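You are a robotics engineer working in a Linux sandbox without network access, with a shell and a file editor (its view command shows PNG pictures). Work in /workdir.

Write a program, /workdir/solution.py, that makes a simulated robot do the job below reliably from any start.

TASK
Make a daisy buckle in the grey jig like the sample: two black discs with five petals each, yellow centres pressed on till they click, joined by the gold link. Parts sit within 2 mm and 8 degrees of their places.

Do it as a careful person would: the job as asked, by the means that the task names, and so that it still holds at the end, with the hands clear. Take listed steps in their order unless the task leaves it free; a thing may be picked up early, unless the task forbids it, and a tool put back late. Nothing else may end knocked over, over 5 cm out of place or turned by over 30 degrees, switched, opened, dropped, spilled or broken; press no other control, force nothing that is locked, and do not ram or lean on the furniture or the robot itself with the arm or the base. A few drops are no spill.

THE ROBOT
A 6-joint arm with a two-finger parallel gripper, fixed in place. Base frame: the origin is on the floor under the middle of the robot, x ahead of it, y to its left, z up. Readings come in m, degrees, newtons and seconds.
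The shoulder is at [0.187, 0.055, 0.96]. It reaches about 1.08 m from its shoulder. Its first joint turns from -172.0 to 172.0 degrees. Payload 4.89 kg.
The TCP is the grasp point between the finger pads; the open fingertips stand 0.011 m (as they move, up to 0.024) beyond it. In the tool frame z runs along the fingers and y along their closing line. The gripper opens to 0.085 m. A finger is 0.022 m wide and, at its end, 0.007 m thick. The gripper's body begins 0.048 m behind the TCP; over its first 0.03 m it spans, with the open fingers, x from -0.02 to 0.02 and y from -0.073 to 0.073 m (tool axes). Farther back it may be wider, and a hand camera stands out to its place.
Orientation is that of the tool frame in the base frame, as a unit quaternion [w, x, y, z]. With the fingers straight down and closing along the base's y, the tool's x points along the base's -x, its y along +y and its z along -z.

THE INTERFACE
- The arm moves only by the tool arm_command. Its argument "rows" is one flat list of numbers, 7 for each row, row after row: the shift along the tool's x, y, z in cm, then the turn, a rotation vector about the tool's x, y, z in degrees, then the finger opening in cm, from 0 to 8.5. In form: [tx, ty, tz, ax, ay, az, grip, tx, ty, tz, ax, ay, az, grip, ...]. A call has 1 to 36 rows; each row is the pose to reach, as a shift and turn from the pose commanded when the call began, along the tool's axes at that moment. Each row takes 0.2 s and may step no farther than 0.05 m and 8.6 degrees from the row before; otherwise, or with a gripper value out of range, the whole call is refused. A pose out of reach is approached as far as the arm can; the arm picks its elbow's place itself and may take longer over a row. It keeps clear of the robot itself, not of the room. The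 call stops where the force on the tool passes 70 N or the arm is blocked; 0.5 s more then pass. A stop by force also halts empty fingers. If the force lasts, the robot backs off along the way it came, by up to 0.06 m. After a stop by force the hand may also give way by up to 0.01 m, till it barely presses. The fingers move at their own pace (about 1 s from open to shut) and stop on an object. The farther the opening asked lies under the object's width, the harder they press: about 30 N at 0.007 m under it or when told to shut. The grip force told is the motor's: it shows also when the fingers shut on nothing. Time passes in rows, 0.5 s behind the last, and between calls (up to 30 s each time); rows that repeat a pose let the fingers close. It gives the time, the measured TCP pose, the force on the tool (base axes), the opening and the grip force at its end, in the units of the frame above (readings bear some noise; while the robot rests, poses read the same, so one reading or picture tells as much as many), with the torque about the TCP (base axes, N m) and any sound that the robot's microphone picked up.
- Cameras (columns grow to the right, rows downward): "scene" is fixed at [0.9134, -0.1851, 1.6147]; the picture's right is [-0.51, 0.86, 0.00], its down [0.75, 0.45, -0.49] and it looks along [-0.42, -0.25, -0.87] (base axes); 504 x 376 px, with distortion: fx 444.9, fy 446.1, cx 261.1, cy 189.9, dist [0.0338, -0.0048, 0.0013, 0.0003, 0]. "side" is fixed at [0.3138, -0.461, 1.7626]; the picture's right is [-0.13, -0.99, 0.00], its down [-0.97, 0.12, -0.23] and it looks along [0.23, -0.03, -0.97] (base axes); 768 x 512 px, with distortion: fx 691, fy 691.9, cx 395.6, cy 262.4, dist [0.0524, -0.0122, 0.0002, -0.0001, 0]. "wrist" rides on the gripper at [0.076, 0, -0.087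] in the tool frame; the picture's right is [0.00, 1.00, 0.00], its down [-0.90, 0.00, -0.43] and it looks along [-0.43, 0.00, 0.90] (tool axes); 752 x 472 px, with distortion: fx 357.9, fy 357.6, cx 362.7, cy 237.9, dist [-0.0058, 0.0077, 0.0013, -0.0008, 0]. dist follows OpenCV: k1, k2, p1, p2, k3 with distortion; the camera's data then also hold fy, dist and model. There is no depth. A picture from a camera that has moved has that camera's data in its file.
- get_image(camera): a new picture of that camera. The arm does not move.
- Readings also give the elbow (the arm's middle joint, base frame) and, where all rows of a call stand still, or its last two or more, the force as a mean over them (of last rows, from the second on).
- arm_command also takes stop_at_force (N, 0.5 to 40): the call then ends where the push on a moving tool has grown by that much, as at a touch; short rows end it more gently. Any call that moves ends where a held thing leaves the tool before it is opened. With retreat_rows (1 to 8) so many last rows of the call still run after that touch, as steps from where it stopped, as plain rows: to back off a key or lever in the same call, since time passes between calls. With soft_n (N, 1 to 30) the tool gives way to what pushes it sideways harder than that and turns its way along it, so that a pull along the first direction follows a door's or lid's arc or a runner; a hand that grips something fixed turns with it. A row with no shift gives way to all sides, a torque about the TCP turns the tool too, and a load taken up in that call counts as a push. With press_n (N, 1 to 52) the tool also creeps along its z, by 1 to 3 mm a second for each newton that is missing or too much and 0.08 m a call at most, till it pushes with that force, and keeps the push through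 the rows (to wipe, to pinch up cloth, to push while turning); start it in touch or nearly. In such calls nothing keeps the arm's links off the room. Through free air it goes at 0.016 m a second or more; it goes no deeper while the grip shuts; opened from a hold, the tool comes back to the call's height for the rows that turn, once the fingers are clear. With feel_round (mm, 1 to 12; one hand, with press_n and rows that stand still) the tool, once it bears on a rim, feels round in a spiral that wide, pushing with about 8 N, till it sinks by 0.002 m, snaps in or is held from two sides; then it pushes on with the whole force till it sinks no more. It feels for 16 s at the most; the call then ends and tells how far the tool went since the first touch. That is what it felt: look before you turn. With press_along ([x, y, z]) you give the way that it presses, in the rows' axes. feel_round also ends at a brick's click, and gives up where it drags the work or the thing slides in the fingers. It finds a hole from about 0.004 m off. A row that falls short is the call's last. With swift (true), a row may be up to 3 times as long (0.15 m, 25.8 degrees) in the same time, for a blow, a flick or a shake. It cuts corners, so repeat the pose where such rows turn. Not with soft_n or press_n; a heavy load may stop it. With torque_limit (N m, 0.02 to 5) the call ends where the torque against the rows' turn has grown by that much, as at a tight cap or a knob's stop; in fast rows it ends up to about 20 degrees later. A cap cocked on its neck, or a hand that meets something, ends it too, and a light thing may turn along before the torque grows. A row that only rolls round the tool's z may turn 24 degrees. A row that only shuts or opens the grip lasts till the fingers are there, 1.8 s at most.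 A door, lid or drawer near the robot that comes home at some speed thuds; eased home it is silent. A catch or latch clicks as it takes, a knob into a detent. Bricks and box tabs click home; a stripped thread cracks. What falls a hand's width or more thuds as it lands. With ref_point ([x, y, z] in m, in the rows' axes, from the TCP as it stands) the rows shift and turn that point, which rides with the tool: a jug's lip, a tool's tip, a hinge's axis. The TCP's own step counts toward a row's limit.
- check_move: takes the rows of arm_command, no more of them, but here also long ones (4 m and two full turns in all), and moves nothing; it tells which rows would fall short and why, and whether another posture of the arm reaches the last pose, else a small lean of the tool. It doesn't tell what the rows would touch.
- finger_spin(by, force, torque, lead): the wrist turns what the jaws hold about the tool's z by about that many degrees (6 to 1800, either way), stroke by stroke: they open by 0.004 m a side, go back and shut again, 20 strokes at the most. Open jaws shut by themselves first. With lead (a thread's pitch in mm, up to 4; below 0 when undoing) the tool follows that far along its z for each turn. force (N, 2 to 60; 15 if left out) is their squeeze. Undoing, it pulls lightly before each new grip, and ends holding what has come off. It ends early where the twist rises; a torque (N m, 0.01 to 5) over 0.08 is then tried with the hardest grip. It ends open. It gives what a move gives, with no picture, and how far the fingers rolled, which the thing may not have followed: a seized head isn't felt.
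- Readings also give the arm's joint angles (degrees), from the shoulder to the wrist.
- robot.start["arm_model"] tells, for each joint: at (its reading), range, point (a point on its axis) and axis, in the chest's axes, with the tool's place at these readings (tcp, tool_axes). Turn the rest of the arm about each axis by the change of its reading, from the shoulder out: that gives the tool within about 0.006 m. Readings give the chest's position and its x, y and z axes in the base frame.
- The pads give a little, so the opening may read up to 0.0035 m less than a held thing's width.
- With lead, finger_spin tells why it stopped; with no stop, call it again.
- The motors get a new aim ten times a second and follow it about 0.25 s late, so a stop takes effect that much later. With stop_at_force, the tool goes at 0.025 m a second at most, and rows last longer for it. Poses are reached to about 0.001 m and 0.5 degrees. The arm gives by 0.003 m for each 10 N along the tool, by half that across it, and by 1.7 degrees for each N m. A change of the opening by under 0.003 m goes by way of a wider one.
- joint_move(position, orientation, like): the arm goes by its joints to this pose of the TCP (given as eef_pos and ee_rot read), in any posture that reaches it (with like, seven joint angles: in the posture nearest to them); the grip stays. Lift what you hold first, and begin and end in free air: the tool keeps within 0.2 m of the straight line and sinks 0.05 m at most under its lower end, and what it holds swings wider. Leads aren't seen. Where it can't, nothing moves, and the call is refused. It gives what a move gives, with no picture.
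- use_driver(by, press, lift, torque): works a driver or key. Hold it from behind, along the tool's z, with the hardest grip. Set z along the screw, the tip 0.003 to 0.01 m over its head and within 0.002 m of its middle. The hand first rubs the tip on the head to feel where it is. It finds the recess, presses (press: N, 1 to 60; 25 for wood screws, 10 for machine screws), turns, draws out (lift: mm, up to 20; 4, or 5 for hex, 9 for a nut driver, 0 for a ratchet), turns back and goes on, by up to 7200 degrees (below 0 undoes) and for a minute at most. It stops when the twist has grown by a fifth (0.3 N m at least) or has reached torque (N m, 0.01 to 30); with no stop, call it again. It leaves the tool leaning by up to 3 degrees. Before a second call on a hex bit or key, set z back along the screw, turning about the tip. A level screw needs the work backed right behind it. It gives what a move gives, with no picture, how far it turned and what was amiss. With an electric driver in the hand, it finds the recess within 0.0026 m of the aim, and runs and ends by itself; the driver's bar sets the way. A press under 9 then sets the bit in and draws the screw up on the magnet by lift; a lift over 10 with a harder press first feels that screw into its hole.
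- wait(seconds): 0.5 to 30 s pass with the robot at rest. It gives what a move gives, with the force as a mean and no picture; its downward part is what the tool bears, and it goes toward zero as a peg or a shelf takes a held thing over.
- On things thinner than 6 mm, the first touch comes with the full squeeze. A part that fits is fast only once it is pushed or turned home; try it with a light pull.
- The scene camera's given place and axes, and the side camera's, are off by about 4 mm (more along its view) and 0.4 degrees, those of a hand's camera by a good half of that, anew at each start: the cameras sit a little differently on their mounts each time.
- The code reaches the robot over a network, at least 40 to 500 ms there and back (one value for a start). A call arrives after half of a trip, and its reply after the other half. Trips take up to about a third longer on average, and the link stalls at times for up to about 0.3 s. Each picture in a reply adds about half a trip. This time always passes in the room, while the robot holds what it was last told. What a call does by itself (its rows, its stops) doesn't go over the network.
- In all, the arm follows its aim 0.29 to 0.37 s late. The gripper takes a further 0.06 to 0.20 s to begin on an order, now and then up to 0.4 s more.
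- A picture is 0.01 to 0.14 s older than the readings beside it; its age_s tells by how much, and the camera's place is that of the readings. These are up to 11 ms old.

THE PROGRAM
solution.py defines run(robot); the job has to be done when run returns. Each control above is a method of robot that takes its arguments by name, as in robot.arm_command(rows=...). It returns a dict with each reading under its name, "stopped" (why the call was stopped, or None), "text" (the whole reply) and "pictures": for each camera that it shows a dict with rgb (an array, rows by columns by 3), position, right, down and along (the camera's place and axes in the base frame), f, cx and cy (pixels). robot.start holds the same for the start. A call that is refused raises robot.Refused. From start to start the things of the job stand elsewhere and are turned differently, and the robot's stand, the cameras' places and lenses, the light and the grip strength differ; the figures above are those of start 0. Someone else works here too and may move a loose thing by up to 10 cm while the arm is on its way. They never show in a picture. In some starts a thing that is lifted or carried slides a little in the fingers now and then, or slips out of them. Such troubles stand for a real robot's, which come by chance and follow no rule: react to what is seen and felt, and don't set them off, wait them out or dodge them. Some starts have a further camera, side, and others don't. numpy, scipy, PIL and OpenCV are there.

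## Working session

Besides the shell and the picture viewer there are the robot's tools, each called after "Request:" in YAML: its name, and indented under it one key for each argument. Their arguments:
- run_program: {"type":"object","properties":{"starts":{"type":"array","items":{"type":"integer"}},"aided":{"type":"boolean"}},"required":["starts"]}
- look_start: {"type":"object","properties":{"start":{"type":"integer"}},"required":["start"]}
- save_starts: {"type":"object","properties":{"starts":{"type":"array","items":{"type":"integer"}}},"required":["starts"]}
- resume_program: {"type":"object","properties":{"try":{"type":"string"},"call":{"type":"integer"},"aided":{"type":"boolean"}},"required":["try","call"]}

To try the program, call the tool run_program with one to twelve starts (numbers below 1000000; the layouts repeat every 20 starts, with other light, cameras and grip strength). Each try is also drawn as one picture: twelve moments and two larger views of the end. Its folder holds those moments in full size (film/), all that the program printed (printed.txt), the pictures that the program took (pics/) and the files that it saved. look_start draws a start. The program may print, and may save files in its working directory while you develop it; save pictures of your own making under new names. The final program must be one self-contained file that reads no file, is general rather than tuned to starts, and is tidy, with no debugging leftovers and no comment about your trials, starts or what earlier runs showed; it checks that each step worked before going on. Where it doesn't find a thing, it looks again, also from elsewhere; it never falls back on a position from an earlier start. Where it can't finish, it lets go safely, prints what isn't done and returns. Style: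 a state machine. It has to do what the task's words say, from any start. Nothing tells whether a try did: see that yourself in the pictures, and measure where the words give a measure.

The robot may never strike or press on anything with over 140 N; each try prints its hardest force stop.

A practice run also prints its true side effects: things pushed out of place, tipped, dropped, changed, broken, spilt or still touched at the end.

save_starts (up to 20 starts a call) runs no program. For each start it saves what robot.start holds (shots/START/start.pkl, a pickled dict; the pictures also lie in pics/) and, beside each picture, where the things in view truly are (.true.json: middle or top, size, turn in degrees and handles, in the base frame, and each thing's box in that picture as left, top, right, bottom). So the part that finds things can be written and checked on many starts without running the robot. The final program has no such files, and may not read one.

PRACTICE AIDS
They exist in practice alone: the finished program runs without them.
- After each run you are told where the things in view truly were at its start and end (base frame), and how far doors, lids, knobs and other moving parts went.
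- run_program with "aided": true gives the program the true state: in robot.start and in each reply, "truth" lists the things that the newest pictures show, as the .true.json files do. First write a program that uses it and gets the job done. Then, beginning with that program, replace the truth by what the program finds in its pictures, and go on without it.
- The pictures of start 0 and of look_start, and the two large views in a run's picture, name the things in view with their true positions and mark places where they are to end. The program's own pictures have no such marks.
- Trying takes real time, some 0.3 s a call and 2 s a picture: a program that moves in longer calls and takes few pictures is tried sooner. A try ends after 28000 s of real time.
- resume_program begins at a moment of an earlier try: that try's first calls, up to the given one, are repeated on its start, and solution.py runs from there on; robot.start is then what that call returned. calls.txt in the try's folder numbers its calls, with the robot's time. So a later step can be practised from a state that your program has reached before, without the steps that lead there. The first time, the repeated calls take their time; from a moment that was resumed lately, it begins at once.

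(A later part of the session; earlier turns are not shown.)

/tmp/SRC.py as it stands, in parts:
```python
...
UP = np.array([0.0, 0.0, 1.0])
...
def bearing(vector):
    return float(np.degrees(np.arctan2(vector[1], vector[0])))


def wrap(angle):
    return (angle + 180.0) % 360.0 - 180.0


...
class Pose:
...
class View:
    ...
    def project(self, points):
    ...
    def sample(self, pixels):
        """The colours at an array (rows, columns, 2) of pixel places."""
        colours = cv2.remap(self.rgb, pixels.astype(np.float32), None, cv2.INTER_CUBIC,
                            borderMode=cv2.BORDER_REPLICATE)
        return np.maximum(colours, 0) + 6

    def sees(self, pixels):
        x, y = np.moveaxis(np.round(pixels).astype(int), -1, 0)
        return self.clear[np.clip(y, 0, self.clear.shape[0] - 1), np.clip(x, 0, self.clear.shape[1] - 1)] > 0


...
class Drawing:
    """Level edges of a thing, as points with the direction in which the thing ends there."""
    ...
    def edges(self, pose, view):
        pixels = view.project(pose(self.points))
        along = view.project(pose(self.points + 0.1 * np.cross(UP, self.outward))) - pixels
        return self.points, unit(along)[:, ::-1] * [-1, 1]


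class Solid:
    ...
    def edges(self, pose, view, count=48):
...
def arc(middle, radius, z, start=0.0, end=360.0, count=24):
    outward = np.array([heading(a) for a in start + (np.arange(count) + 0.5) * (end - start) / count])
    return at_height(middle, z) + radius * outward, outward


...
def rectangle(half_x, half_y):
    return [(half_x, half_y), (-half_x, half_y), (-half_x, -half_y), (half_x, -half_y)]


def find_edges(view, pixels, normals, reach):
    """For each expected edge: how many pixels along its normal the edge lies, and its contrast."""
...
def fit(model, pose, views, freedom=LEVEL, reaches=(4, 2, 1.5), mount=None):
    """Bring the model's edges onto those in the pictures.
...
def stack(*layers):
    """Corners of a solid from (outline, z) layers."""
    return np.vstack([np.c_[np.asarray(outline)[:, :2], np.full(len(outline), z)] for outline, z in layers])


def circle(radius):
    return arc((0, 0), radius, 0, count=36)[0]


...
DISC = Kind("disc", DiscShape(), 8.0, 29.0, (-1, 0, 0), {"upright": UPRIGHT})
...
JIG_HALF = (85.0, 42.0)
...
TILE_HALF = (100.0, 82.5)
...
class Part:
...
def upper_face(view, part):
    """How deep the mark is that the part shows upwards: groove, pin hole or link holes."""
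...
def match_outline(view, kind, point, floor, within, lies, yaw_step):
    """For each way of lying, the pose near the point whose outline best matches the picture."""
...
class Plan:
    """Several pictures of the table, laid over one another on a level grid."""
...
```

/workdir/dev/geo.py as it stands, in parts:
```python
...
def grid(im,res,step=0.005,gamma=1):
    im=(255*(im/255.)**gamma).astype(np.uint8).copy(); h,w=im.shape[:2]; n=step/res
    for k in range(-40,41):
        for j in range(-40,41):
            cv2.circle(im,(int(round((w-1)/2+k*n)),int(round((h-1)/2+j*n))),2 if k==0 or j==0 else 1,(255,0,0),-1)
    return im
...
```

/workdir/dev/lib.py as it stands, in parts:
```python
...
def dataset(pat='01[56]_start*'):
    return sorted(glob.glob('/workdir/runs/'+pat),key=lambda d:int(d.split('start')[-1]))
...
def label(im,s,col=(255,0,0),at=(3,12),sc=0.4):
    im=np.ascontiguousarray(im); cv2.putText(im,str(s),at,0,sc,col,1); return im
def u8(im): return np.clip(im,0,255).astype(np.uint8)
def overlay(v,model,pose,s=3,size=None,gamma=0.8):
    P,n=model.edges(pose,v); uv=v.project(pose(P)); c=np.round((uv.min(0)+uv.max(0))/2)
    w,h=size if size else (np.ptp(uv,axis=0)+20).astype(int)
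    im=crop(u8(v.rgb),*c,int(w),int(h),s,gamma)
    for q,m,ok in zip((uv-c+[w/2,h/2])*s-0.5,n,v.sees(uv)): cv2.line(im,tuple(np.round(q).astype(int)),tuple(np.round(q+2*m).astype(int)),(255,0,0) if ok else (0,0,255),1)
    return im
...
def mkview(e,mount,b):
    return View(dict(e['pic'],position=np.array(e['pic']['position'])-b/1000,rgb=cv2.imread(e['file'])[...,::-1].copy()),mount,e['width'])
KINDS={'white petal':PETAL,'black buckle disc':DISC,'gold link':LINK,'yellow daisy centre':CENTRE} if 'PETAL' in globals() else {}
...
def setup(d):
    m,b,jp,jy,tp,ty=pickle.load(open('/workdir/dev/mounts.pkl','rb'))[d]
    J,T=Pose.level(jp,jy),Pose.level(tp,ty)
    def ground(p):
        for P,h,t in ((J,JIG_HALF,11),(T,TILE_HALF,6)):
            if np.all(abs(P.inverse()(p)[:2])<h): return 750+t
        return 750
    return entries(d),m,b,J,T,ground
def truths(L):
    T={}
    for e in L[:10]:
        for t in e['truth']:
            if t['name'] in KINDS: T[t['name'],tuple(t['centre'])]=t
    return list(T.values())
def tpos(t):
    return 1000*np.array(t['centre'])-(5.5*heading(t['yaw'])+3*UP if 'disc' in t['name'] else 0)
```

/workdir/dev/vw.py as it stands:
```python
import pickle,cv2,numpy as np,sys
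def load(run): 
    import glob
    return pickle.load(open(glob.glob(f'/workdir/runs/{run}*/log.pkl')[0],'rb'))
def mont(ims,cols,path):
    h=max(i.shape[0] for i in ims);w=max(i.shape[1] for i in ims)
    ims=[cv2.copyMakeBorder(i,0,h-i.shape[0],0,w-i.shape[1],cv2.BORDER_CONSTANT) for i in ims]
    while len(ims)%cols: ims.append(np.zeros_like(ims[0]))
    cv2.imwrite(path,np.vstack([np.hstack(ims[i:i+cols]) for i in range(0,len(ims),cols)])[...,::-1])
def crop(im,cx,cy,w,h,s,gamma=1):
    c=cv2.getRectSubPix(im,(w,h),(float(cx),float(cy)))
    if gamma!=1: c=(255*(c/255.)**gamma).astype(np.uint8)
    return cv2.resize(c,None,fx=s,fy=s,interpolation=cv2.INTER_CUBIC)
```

```bash
cd /workdir; cat > /tmp/b.py <<'E'
import sys; sys.path.insert(0,'/workdir/dev')
from lib import *
rng=np.random.default_rng(0)
OUT=[]
for d in dataset():
    L,m,b,J,T,ground=setup(d)
    for e in L:
        if e['name']!='inspect': continue
        t=e['t']; k=KINDS[t['name']]
        if not any(u['name']==t['name'] and np.linalg.norm(np.subtract(u['centre'],t['centre']))<0.002 for u in e['truth']): continue
        v=mkview(e,m,b); p=tpos(t); t0=time.time()
        ps=match_outline(v,k,p+np.r_[rng.uniform(-5,5,2),0],ground(p),12,list(k.rests),15)
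        res=[]
        for q in ps:
            f=fit(k.shape,q.pose,[v],reaches=(3,2,1.5)); res.append((q.lie,q.score,f.score,f.pose,f.seen))
        up=[r for r in res if r[0]=='upright'][0]
        face=upper_face(v,Part(k,up[3])) if k is not DISC else 0
        OUT.append(dict(d=d,n=e['n'],kind=k.name,t=t,res=[(a,b_,c,P.p,P.R,s) for a,b_,c,P,s in res],face=face,dt=time.time()-t0))
pickle.dump(OUT,open('/tmp/insp.pkl','wb'))
for kind in ('petal','centre','link','disc'):
    O=[o for o in OUT if o['kind']==kind]
    print(kind,len(O),'time',np.mean([o['dt'] for o in O]))
    def best(o,l,i): return max([r[i] for r in o['res'] if r[0]==l],default=0)
    N=[o for o in O if not o['t']['tilt']]
    print(' normal: up fit',np.percentile([best(o,'upright',2) for o in N],[0,5,50,100]),'margin fit',np.percentile([best(o,'upright',2)-max(best(o,'side',2),best(o,'leaning',2)) for o in N],[0,5,25,50,100]),'margin match',np.percentile([best(o,'upright',1)-max(best(o,'side',1),best(o,'leaning',1)) for o in N],[0,5,25,50,100]),'face',np.percentile([o['face'] for o in N],[0,5,25,50,100]))
    E=np.array([[*( [r for r in o['res'] if r[0]=='upright'][0][3]-tpos(o['t']))[:2],wrap(bearing([r for r in o['res'] if r[0]=='upright'][0][4][:,0])-o['t']['yaw'])] for o in N])
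    print(' err',np.percentile(abs(E),[50,95,100],axis=0).T.ravel())
    for o in O:
        if o['t']['tilt']: print('  ',o['d'][-7:],o['n'],o['t']['tilt'],[(l,round(best(o,l,1),2),round(best(o,l,2),2)) for l in ('upright','side','leaning')],round(o['face'],2))
E
python3 /tmp/b.py
```

```text
petal 129 time 0.4592510045960892
 normal: up fit [0.81 0.86 0.92 0.97] margin fit [0.2  0.23 0.28 0.32 0.4 ] margin match [0.01 0.03 0.06 0.1  0.23] face [0.03 0.04 0.07 0.1  0.15]
 err [0.26 0.76 0.89 0.28 0.77 1.09 0.44 1.05 1.62]
   _start2 18 39 [('upright', 0.77, 0.72), ('side', 0.58, 0.48), ('leaning', 0.69, 0.76)] 0.04
   _start2 37 33 [('upright', 0.77, 0.59), ('side', 0.67, 0.52), ('leaning', 0.79, 0.64)] 0.1
   _start3 18 180 [('upright', 0.82, 0.93), ('side', 0.64, 0.48), ('leaning', 0.79, 0.66)] -0.0
   _start5 16 90 [('upright', 0.74, 0.44), ('side', 0.79, 0.7), ('leaning', 0.73, 0.53)] -0.0
   _start6 36 32 [('upright', 0.79, 0.65), ('side', 0.62, 0.5), ('leaning', 0.75, 0.7)] 0.04
   _start9 37 44 [('upright', 0.7, 0.55), ('side', 0.7, 0.44), ('leaning', 0.74, 0.64)] 0.25
   start11 19 34 [('upright', 0.75, 0.63), ('side', 0.6, 0.45), ('leaning', 0.74, 0.7)] 0.12
   start13 35 180 [('upright', 0.83, 0.82), ('side', 0.66, 0.46), ('leaning', 0.82, 0.69)] -0.0
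   start13 38 90 [('upright', 0.76, 0.5), ('side', 0.82, 0.84), ('leaning', 0.76, 0.57)] 0.0
   start14 18 34 [('upright', 0.75, 0.68), ('side', 0.62, 0.52), ('leaning', 0.74, 0.59)] 0.06
   start14 21 90 [('upright', 0.74, 0.52), ('side', 0.76, 0.79), ('leaning', 0.73, 0.51)] 0.01
   start15 18 90 [('upright', 0.73, 0.53), ('side', 0.81, 0.84), ('leaning', 0.72, 0.56)] -0.01
   start18 32 90 [('upright', 0.77, 0.45), ('side', 0.82, 0.82), ('leaning', 0.75, 0.54)] -0.01
   start18 35 90 [('upright', 0.76, 0.44), ('side', 0.83, 0.82), ('leaning', 0.8, 0.59)] 0.0
centre 25 time 0.16168857574462892
 normal: up fit [0.45 0.62 0.86 0.96] margin fit [-0.02 -0.01  0.18  0.25  0.45] margin match [0.02 0.08 0.11 0.12 0.13] face [-0.1  -0.08 -0.06 -0.05 -0.01]
 err [  0.25   0.59   0.62   0.19   0.63   0.87 120.87 177.24 178.68]
   _start8 16 180 [('upright', 0.79, 0.92), ('side', 0.72, 0.47), ('leaning', 0.67, 0.5)] 0.88
   start11 16 90 [('upright', 0.77, 0.53), ('side', 0.8, 0.67), ('leaning', 0.74, 0.64)] -0.11
   start13 18 90 [('upright', 0.77, 0.5), ('side', 0.8, 0.77), ('leaning', 0.74, 0.55)] -0.09
   start16 20 90 [('upright', 0.78, 0.46), ('side', 0.81, 0.76), ('leaning', 0.79, 0.56)] -0.09
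link 14 time 0.2975649152483259
 normal: up fit [0.53 0.55 0.75 0.94] margin fit [-0.07 -0.06  0.06  0.1   0.3 ] margin match [-0.02  0.    0.02  0.02  0.07] face [1.11 1.11 1.13 1.15 1.3 ]
 err [  0.4    0.92   0.96   0.46   0.84   1.01   2.83 179.85 179.99]
disc 27 time 0.1307607756720649
 normal: up fit [0.69 0.77 0.85 0.95] margin fit [0.69 0.77 0.8  0.85 0.95] margin match [0.6  0.65 0.67 0.73 0.86] face [0. 0. 0. 0. 0.]
 err [0.18 0.67 0.75 0.28 0.77 0.79 0.88 7.42 7.95]
```

```bash
cd /workdir; cat > /tmp/c.py <<'E'
import sys; sys.path.insert(0,'/workdir/dev')
from lib import *
OUT=pickle.load(open('/tmp/insp.pkl','rb'))
K={k.name:k for k in KINDS.values()}
def best(o,l=None): return max([r for r in o['res'] if l in(None,r[0])],key=lambda r:r[2])
def show(o,l=None,ov=True):
    L,m,b,J,T,ground=setup(o['d']); v=mkview(L[o['n']],m,b); r=best(o,l); P=Pose(r[3],r[4])
    if ov: im=overlay(v,K[o['kind']].shape,P,s=2.5,size=(70,70),gamma=1)
    else: im=crop(u8(v.rgb),*v.project(P.p),70,70,2.5,1)
    return label(im,f"{o['d'][-2:]} {o['n']} {o['t']['tilt']} {r[0][:2]} {r[2]:.2f} f{o['face']:.3f}")
ims=[]
N=sorted([o for o in OUT if o['kind']=='petal' and o['t']['tilt'] in(0,180)],key=lambda o:o['face'])
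ims+=[show(o,ov=False) for o in N[:8]]
ims+=[show(o) for o in OUT if o['kind']=='petal' and o['t']['tilt'] not in(0,180)]
ims+=[show(o) for o in OUT if o['kind']=='centre' and o['t']['tilt']]
ims+=[show(o,'upright') for o in sorted([o for o in OUT if o['kind']=='centre' and not o['t']['tilt']],key=lambda o:best(o,'upright')[2])[:4]]
ims+=[show(o,'upright') for o in sorted([o for o in OUT if o['kind']=='link'],key=lambda o:best(o,'upright')[2])[:4]]
mont(ims,8,'/workdir/v/a.png')
E
python3 /tmp/c.py
```

```text
(no output)
```

View /workdir/v/a.png

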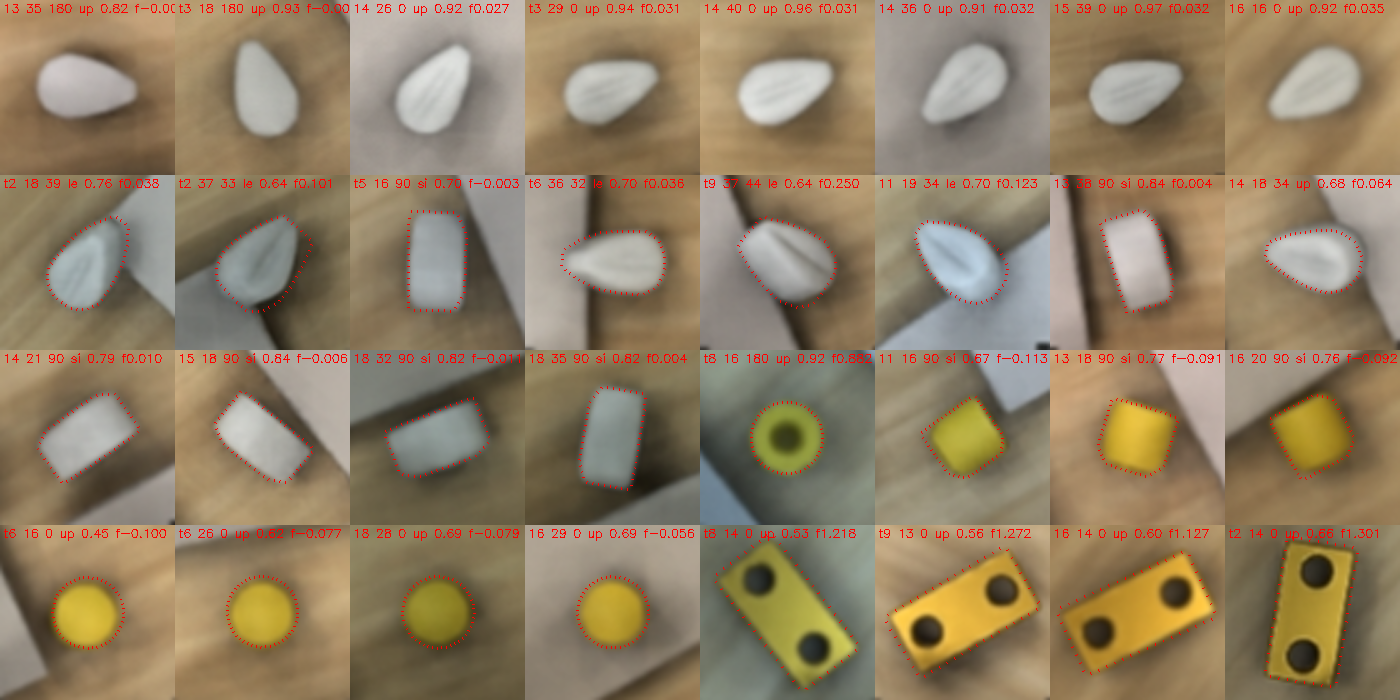

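```bash
cd /workdir; cat > /tmp/c.py <<'E'
import sys; sys.path.insert(0,'/workdir/dev')
from lib import *
ims=[]
for d in [dataset()[i] for i in (1,3,5,6,9,12)]:
    L,m,b,J,T,ground=setup(d); V=[mkview(e,m,b) for e in L if e['name'] in('survey','jig','high')]
    P=Plan(V,J.p+[0,60,0],(240,480),3)
    def bare(c):
        l=np.log(c); w=l[...,0]-l[...,2]; g=l[...,1]-(l[...,0]+l[...,2])/2
        return (abs(w)<0.2)&(abs(g)<0.07)&(l[...,0]>-0.8)&(l[...,0]<0.4)
    top=np.full(P.grid.shape[:2],130.)
    masks=[]
    for v,wood in zip(V,P.woods):
        mk=bare((cv2.GaussianBlur(v.rgb,(0,0),1.5)+6)/wood).astype(np.uint8)
        for Q,h,t in ((J,JIG_HALF,11),(T,TILE_HALF,6)):
            c=Q(stack((np.array(rectangle(*h))*1.02,0),(np.array(rectangle(*h))*1.02,t)))
            cv2.fillConvexPoly(mk,cv2.convexHull(np.round(v.project(c)).astype(np.int32)),1)
        mk=cv2.morphologyEx(mk,cv2.MORPH_OPEN,np.ones((7,7),np.uint8))&v.clear
        masks.append(mk)
    for z in range(120,-1,-10):
        n=0
        for v,mk in zip(V,masks):
            px=v.project(P.grid+z*UP); n=n+cv2.remap(mk,px.astype(np.float32),None,cv2.INTER_NEAREST)
        top[n>0]=z
    rgb=np.ma.median(np.ma.stack([np.ma.array(v.sample(v.project(P.grid)),mask=np.repeat(~v.sees(v.project(P.grid))[...,None],3,-1)) for v in V]),axis=0).filled(0)
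    hm=cv2.applyColorMap(u8(top*255/130),cv2.COLORMAP_JET)[...,::-1].copy()
    for t in truths(L):
        q=(tpos(t)-P.grid[0,0])[:2]/3; cv2.circle(hm,tuple(np.round(q).astype(int)),2,(255,255,255),-1)
    f=lambda im:cv2.resize(np.ascontiguousarray(im.transpose(1,0,2)[::-1,::-1]),None,fx=1.5,fy=1.5)
    ims.append(np.vstack([label(f(u8(rgb)),d[-7:]),f(hm)]))
mont(ims,3,'/workdir/v/a.png')
E
python3 /tmp/c.py
```

```text
(no output)
```

View /workdir/v/a.png

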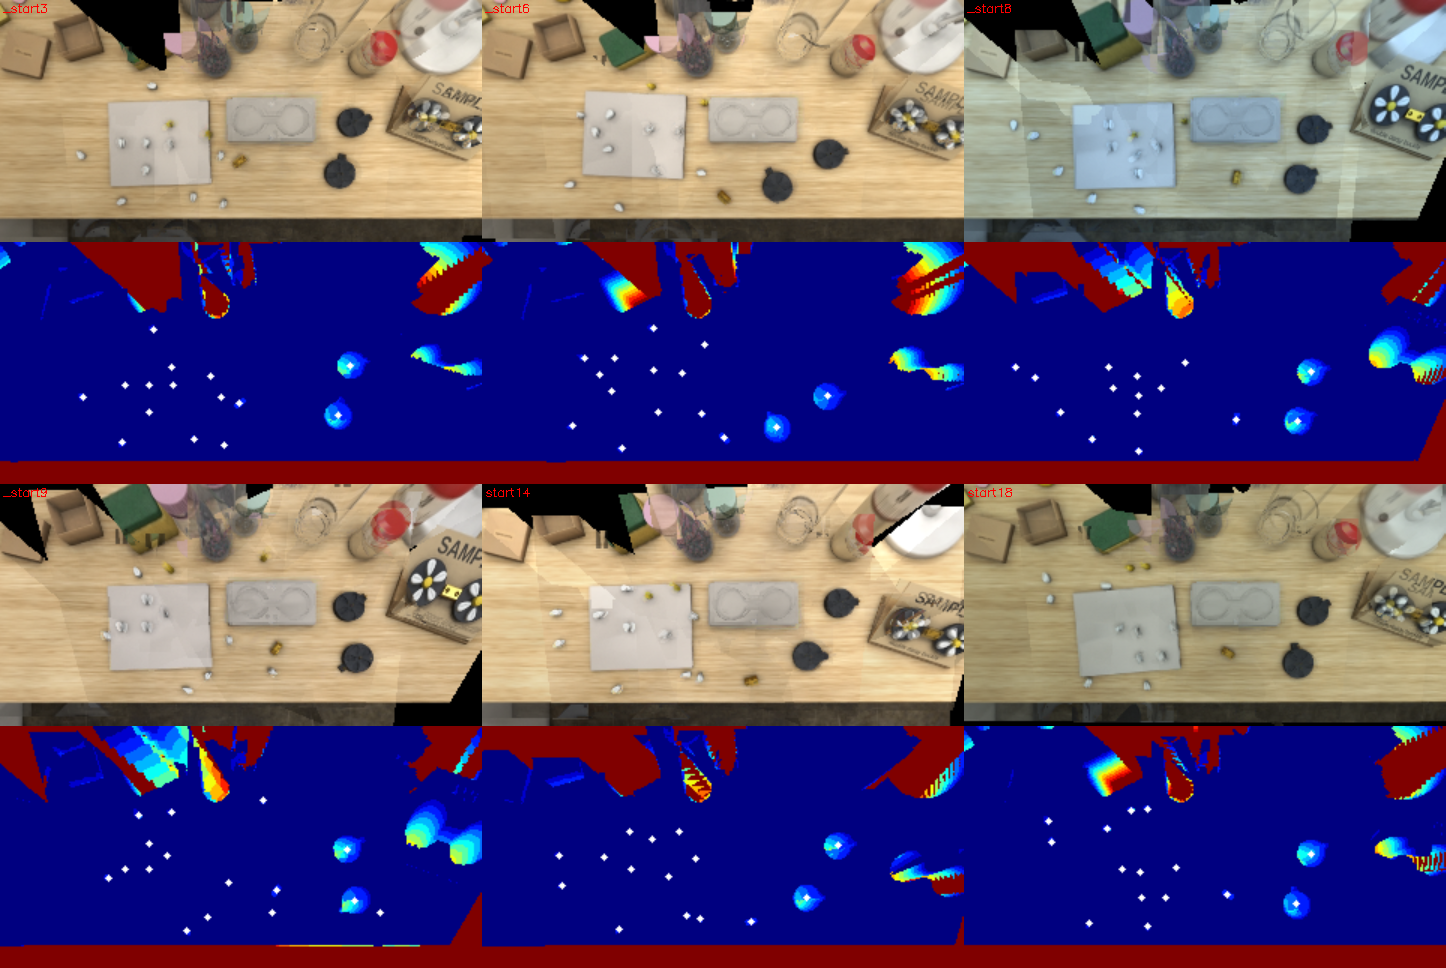

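```bash
cd /workdir; ls runs/012_start0 runs/012_start0/pics | head -40; cat runs/012_start0/printed.txt | head -40; tail -5 runs/012_start0/calls.txt; ls runs/008_start0/pics | head -30
```

```text
runs/012_start0:
calls.txt
film
film.png
log.pkl
pics
printed.txt
solution.py

runs/012_start0/pics:
000_scene.json
000_scene.png
000_side.json
000_side.png
000_wrist.json
000_wrist.png
005_wrist.json
005_wrist.png
006_scene.json
006_scene.png
013_wrist.json
013_wrist.png
018_wrist.json
018_wrist.png
019_scene.json
019_scene.png
026_wrist.json
026_wrist.png
031_wrist.json
031_wrist.png
075_wrist.json
075_wrist.png
079_wrist.json
079_wrist.png
[108.26027419  99.34276849  81.02827909]
jm [ 0.07 -0.1  -0.8 ] [ 0.16  0.32 -0.13] None 2.1
jm [-0.03 -0.2   0.1 ] [ 0.05  0.34 -0.13] None 1.3
jm [ 0.17  0.   -0.2 ] [ 0.03  0.23 -0.13] None 2.6
jm [ 0.04 -0.07 -0.2 ] [-0.16 -0.    0.26] None 2.9
jm [ 0.14 -0.17 -0.1 ] [-0.16 -0.    0.26] None 1.4
STOP stopped in row 8: the force on the tool changed by as much as was aske
disc h 0.008099999999999996 ["stopped in row 8: the force on the tool changed by as much as was asked; the commanded pose now lies on the row's line, as far along as the tool got"]
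{'name': 'black buckle disc', 'centre': [0.636, -0.422, 0.765], 'size': [0.069, 0.058, 0.014], 'yaw': -90.0, 'tilt': 0, 'foot_top_z': [0.758, 0.772]}
jm [0.32 0.02 0.5 ] [ 0.08 -0.22 -0.01] None 4.9
jm [ 0.62 -0.18  0.1 ] [ 0.08 -0.22 -0.01] None 1.3
0.012 17.6
STOP stopped in row 5: the force on the tool changed by as much as was aske
(0, 0) h 15.8 at 0.2 0.2 [-0.3, 0.3, 0.4] ["stopped in row 5: the force on the tool changed by as much as was asked; the commanded pose now lies on the row's line, as far along as the tool got"]
STOP stopped in row 5: the force on the tool changed by as much as was aske
(0, 0.5) h 15.7 at -0.1 0.8 [0.6, 0.2, 0.2] ["stopped in row 5: the force on the tool changed by as much as was asked; the commanded pose now lies on the row's line, as far along as the tool got"]
STOP stopped in row 6: the force on the tool changed by as much as was aske
(0, 1) h 14.2 at 0.2 0.8 [0.1, 0.7, 0.4] ["stopped in row 6: the force on the tool changed by as much as was asked; the commanded pose now lies on the row's line, as far along as the tool got"]
STOP stopped in row 6: the force on the tool changed by as much as was aske
(0, 1.5) h 14.4 at 0.0 1.4 [0.9, 0.8, 0.4] ["stopped in row 6: the force on the tool changed by as much as was asked; the commanded pose now lies on the row's line, as far along as the tool got"]
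STOP stopped in row 6: the force on the tool changed by as much as was aske
(0, 2) h 14.3 at -0.2 1.5 [0.1, 0.6, -0.3] ["stopped in row 6: the force on the tool changed by as much as was asked; the commanded pose now lies on the row's line, as far along as the tool got"]
STOP stopped in row 4: the force on the tool changed by as much as was aske
(0, -0.5) h 16.9 at 0.3 -0.3 [0.3, -0.5, 0.6] ["stopped in row 4: the force on the tool changed by as much as was asked; the commanded pose now lies on the row's line, as far along as the tool got"]
STOP stopped in row 4: the force on the tool changed by as much as was aske
(0, -1) h 17.3 at 0.2 -1.5 [0.1, -0.2, 0.8] ["stopped in row 4: the force on the tool changed by as much as was asked; the commanded pose now lies on the row's line, as far along as the tool got"]
STOP stopped in row 4: the force on the tool changed by as much as was aske
(0, -1.5) h 17.3 at 0.2 -1.3 [-0.9, 0.4, 1.4] ["stopped in row 4: the force on the tool changed by as much as was asked; the commanded pose now lies on the row's line, as far along as the tool got"]
STOP stopped in row 4: the force on the tool changed by as much as was aske
(0, -2) h 17.1 at 0.4 -1.4 [-0.1, -0.2, 0.6] ["stopped in row 4: the force on the tool changed by as much as was asked; the commanded pose now lies on the row's line, as far along as the tool got"]
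STOP stopped in row 4: the force on the tool changed by as much as was aske
(0.5, 0) h 17.2 at 0.2 -0.6 [-0.4, -0.1, 0.7] ["stopped in row 4: the force on the tool changed by as much as was asked; the commanded pose now lies on the row's line, as far along as the tool got"]
STOP stopped in row 4: the force on the tool changed by as much as was aske
(1, 0) h 17.0 at 1.2 -0.1 [-0.3, -0.5, 0.7] ["stopped in row 4: the force on the tool changed by as much as was asked; the commanded pose now lies on the row's line, as far along as the tool got"]
STOP stopped in row 4: the force on the tool changed by as much as was aske
(1.5, 0) h 17.0 at 1.0 -0.0 [-0.5, 0.3, 1.2] ["stopped in row 4: the force on the tool changed by as much as was asked; the commanded pose now lies on the row's line, as far along as the tool got"]
STOP stopped in row 4: the force on the tool changed by as much as was aske
(2, 0) h 17.1 at 2.1 -0.1 [-0.6, 0.2, 0.5] ["stopped in row 4: the force on the tool changed by as much as was asked; the commanded pose now lies on the row's line, as far along as the tool got"]
STOP stopped in row 6: the force on the tool changed by as much as was aske
(-0.5, 0) h 14.3 at -0.4 0.0 [0.0, 0.1, 0.6] ["stopped in row 6: the force on the tool changed by as much as was asked; the commanded pose now lies on the row's line, as far along as the tool got"]
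60 90.9 s arm_command
61 91.3 s get_image
62 92.9 s arm_command
63 94.2 s arm_command
64 94.5 s get_image
000_scene.json
000_scene.png
000_side.json
000_side.png
000_wrist.json
000_wrist.png
006_wrist.json
006_wrist.png
013_wrist.json
013_wrist.png
022_wrist.json
022_wrist.png
025_wrist.json
025_wrist.png
028_wrist.json
028_wrist.png
034_wrist.json
034_wrist.png
042_wrist.json
042_wrist.png
049_wrist.json
049_wrist.png
053_wrist.json
053_wrist.png
067_wrist.json
067_wrist.png
073_wrist.json
073_wrist.png
076_wrist.json
076_wrist.png
```

```bash
cd /workdir; cat > /tmp/c.py <<'E'
import sys; sys.path.insert(0,'/workdir/dev')
from lib import *
ims=[]
for f in sorted(glob.glob('runs/012_start0/pics/*wrist.png'))[2:]+sorted(glob.glob('runs/008_start0/pics/*wrist.png'))[1:10]:
    im=cv2.imread(f)[...,::-1].copy(); ims.append(label(crop(im,363,200,140,130,2,0.8),f[5:8]+f[-14:-10]))
mont(ims,5,'/workdir/v/a.png')
E
python3 /tmp/c.py
```

```text
(no output)
```

View /workdir/v/a.png

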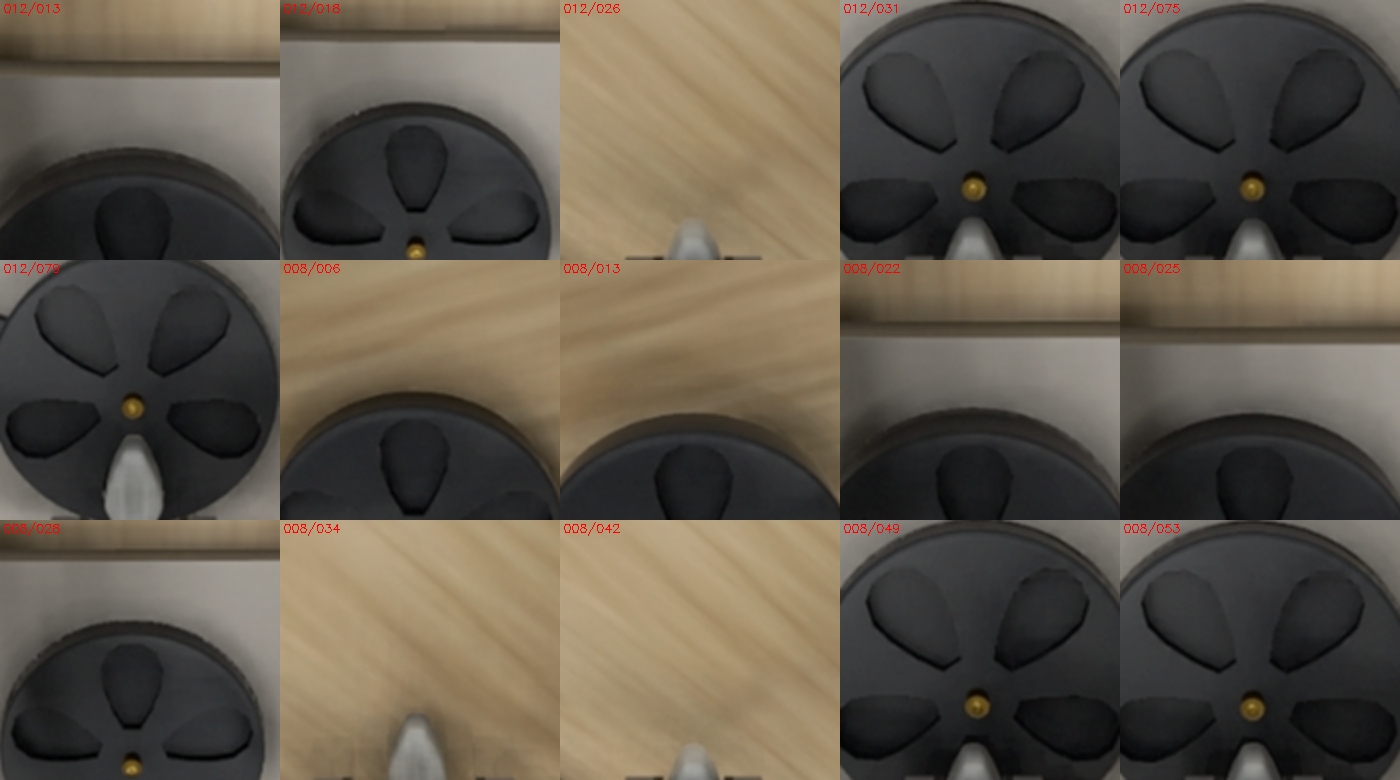

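```bash
cd /workdir; python3 - <<'E'
import pickle,numpy as np
np.set_printoptions(precision=3,suppress=True,linewidth=150)
s=pickle.load(open('shots/0/start.pkl','rb'))
m=s['arm_model']
for k in m: print(k,np.array(m[k]))
E
cat > /tmp/d.py <<'E'
import sys; sys.path.insert(0,'/workdir/dev')
from lib import *
OUT=pickle.load(open('/tmp/insp.pkl','rb'))
K={k.name:k for k in KINDS.values()}
for kind in K:
    R=[];H=[]
    for o in OUT:
        if o['kind']!=kind or o['t']['tilt']: continue
        L,m,b,J,T,ground=setup(o['d']); v=mkview(L[o['n']],m,b); r=[r for r in o['res'] if r[0]=='upright'][0]; P=Pose(r[3],r[4])
        pts,n=K[kind].shape.edges(P,v); off,c=find_edges(v,v.project(P(pts)),n,2); R.append(np.median(off))
        if kind=='link':
            pts,n=Drawing(arc((8,0),3,4.3),arc((-8,0),3,4.3)).edges(P,v); off,c=find_edges(v,v.project(P(pts)),n,2); H.append(np.median(off))
    print(kind,np.percentile(R,[0,10,50,90,100]),H and np.percentile(H,[0,10,50,90,100]))
E
python3 /tmp/d.py
```

```text
at [-66.6   -8.97   0.   115.69 106.72  90.   -66.62]
range [[-170.  170.]
 [ -95.  112.]
 [   0.    0.]
 [   2.  164.]
 [ -66.  273.]
 [-170.  170.]
 [-175.  175.]]
point [[ 0.06   0.     0.   ]
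 [ 0.187  0.055  0.   ]
 [ 0.187  0.055  0.   ]
 [ 0.04   0.064  0.42 ]
 [ 0.189 -0.281  0.307]
 [ 0.306 -0.231  0.307]
 [ 0.345 -0.322  0.207]]
axis [[ 0.     0.     1.   ]
 [ 0.918  0.397  0.   ]
 [ 0.     0.     0.   ]
 [ 0.918  0.397  0.   ]
 [-0.918 -0.397  0.   ]
 [-0.397  0.918 -0.   ]
 [ 0.    -0.    -1.   ]]
slides [False False False False False False False]
tcp [ 0.345 -0.322  0.065]
tool_axes [[-1. -0.  0.]
 [-0.  1. -0.]
 [ 0. -0. -1.]]
petal [-0.31 -0.21 -0.1   0.04  0.21] []
disc [-0.24 -0.06  0.17  0.32  0.36] []
link [-0.78 -0.53 -0.2  -0.03 -0.02] [-0.18 -0.14  0.05  0.17  0.3 ]
centre [-0.81 -0.26 -0.03  0.09  0.16] []
```

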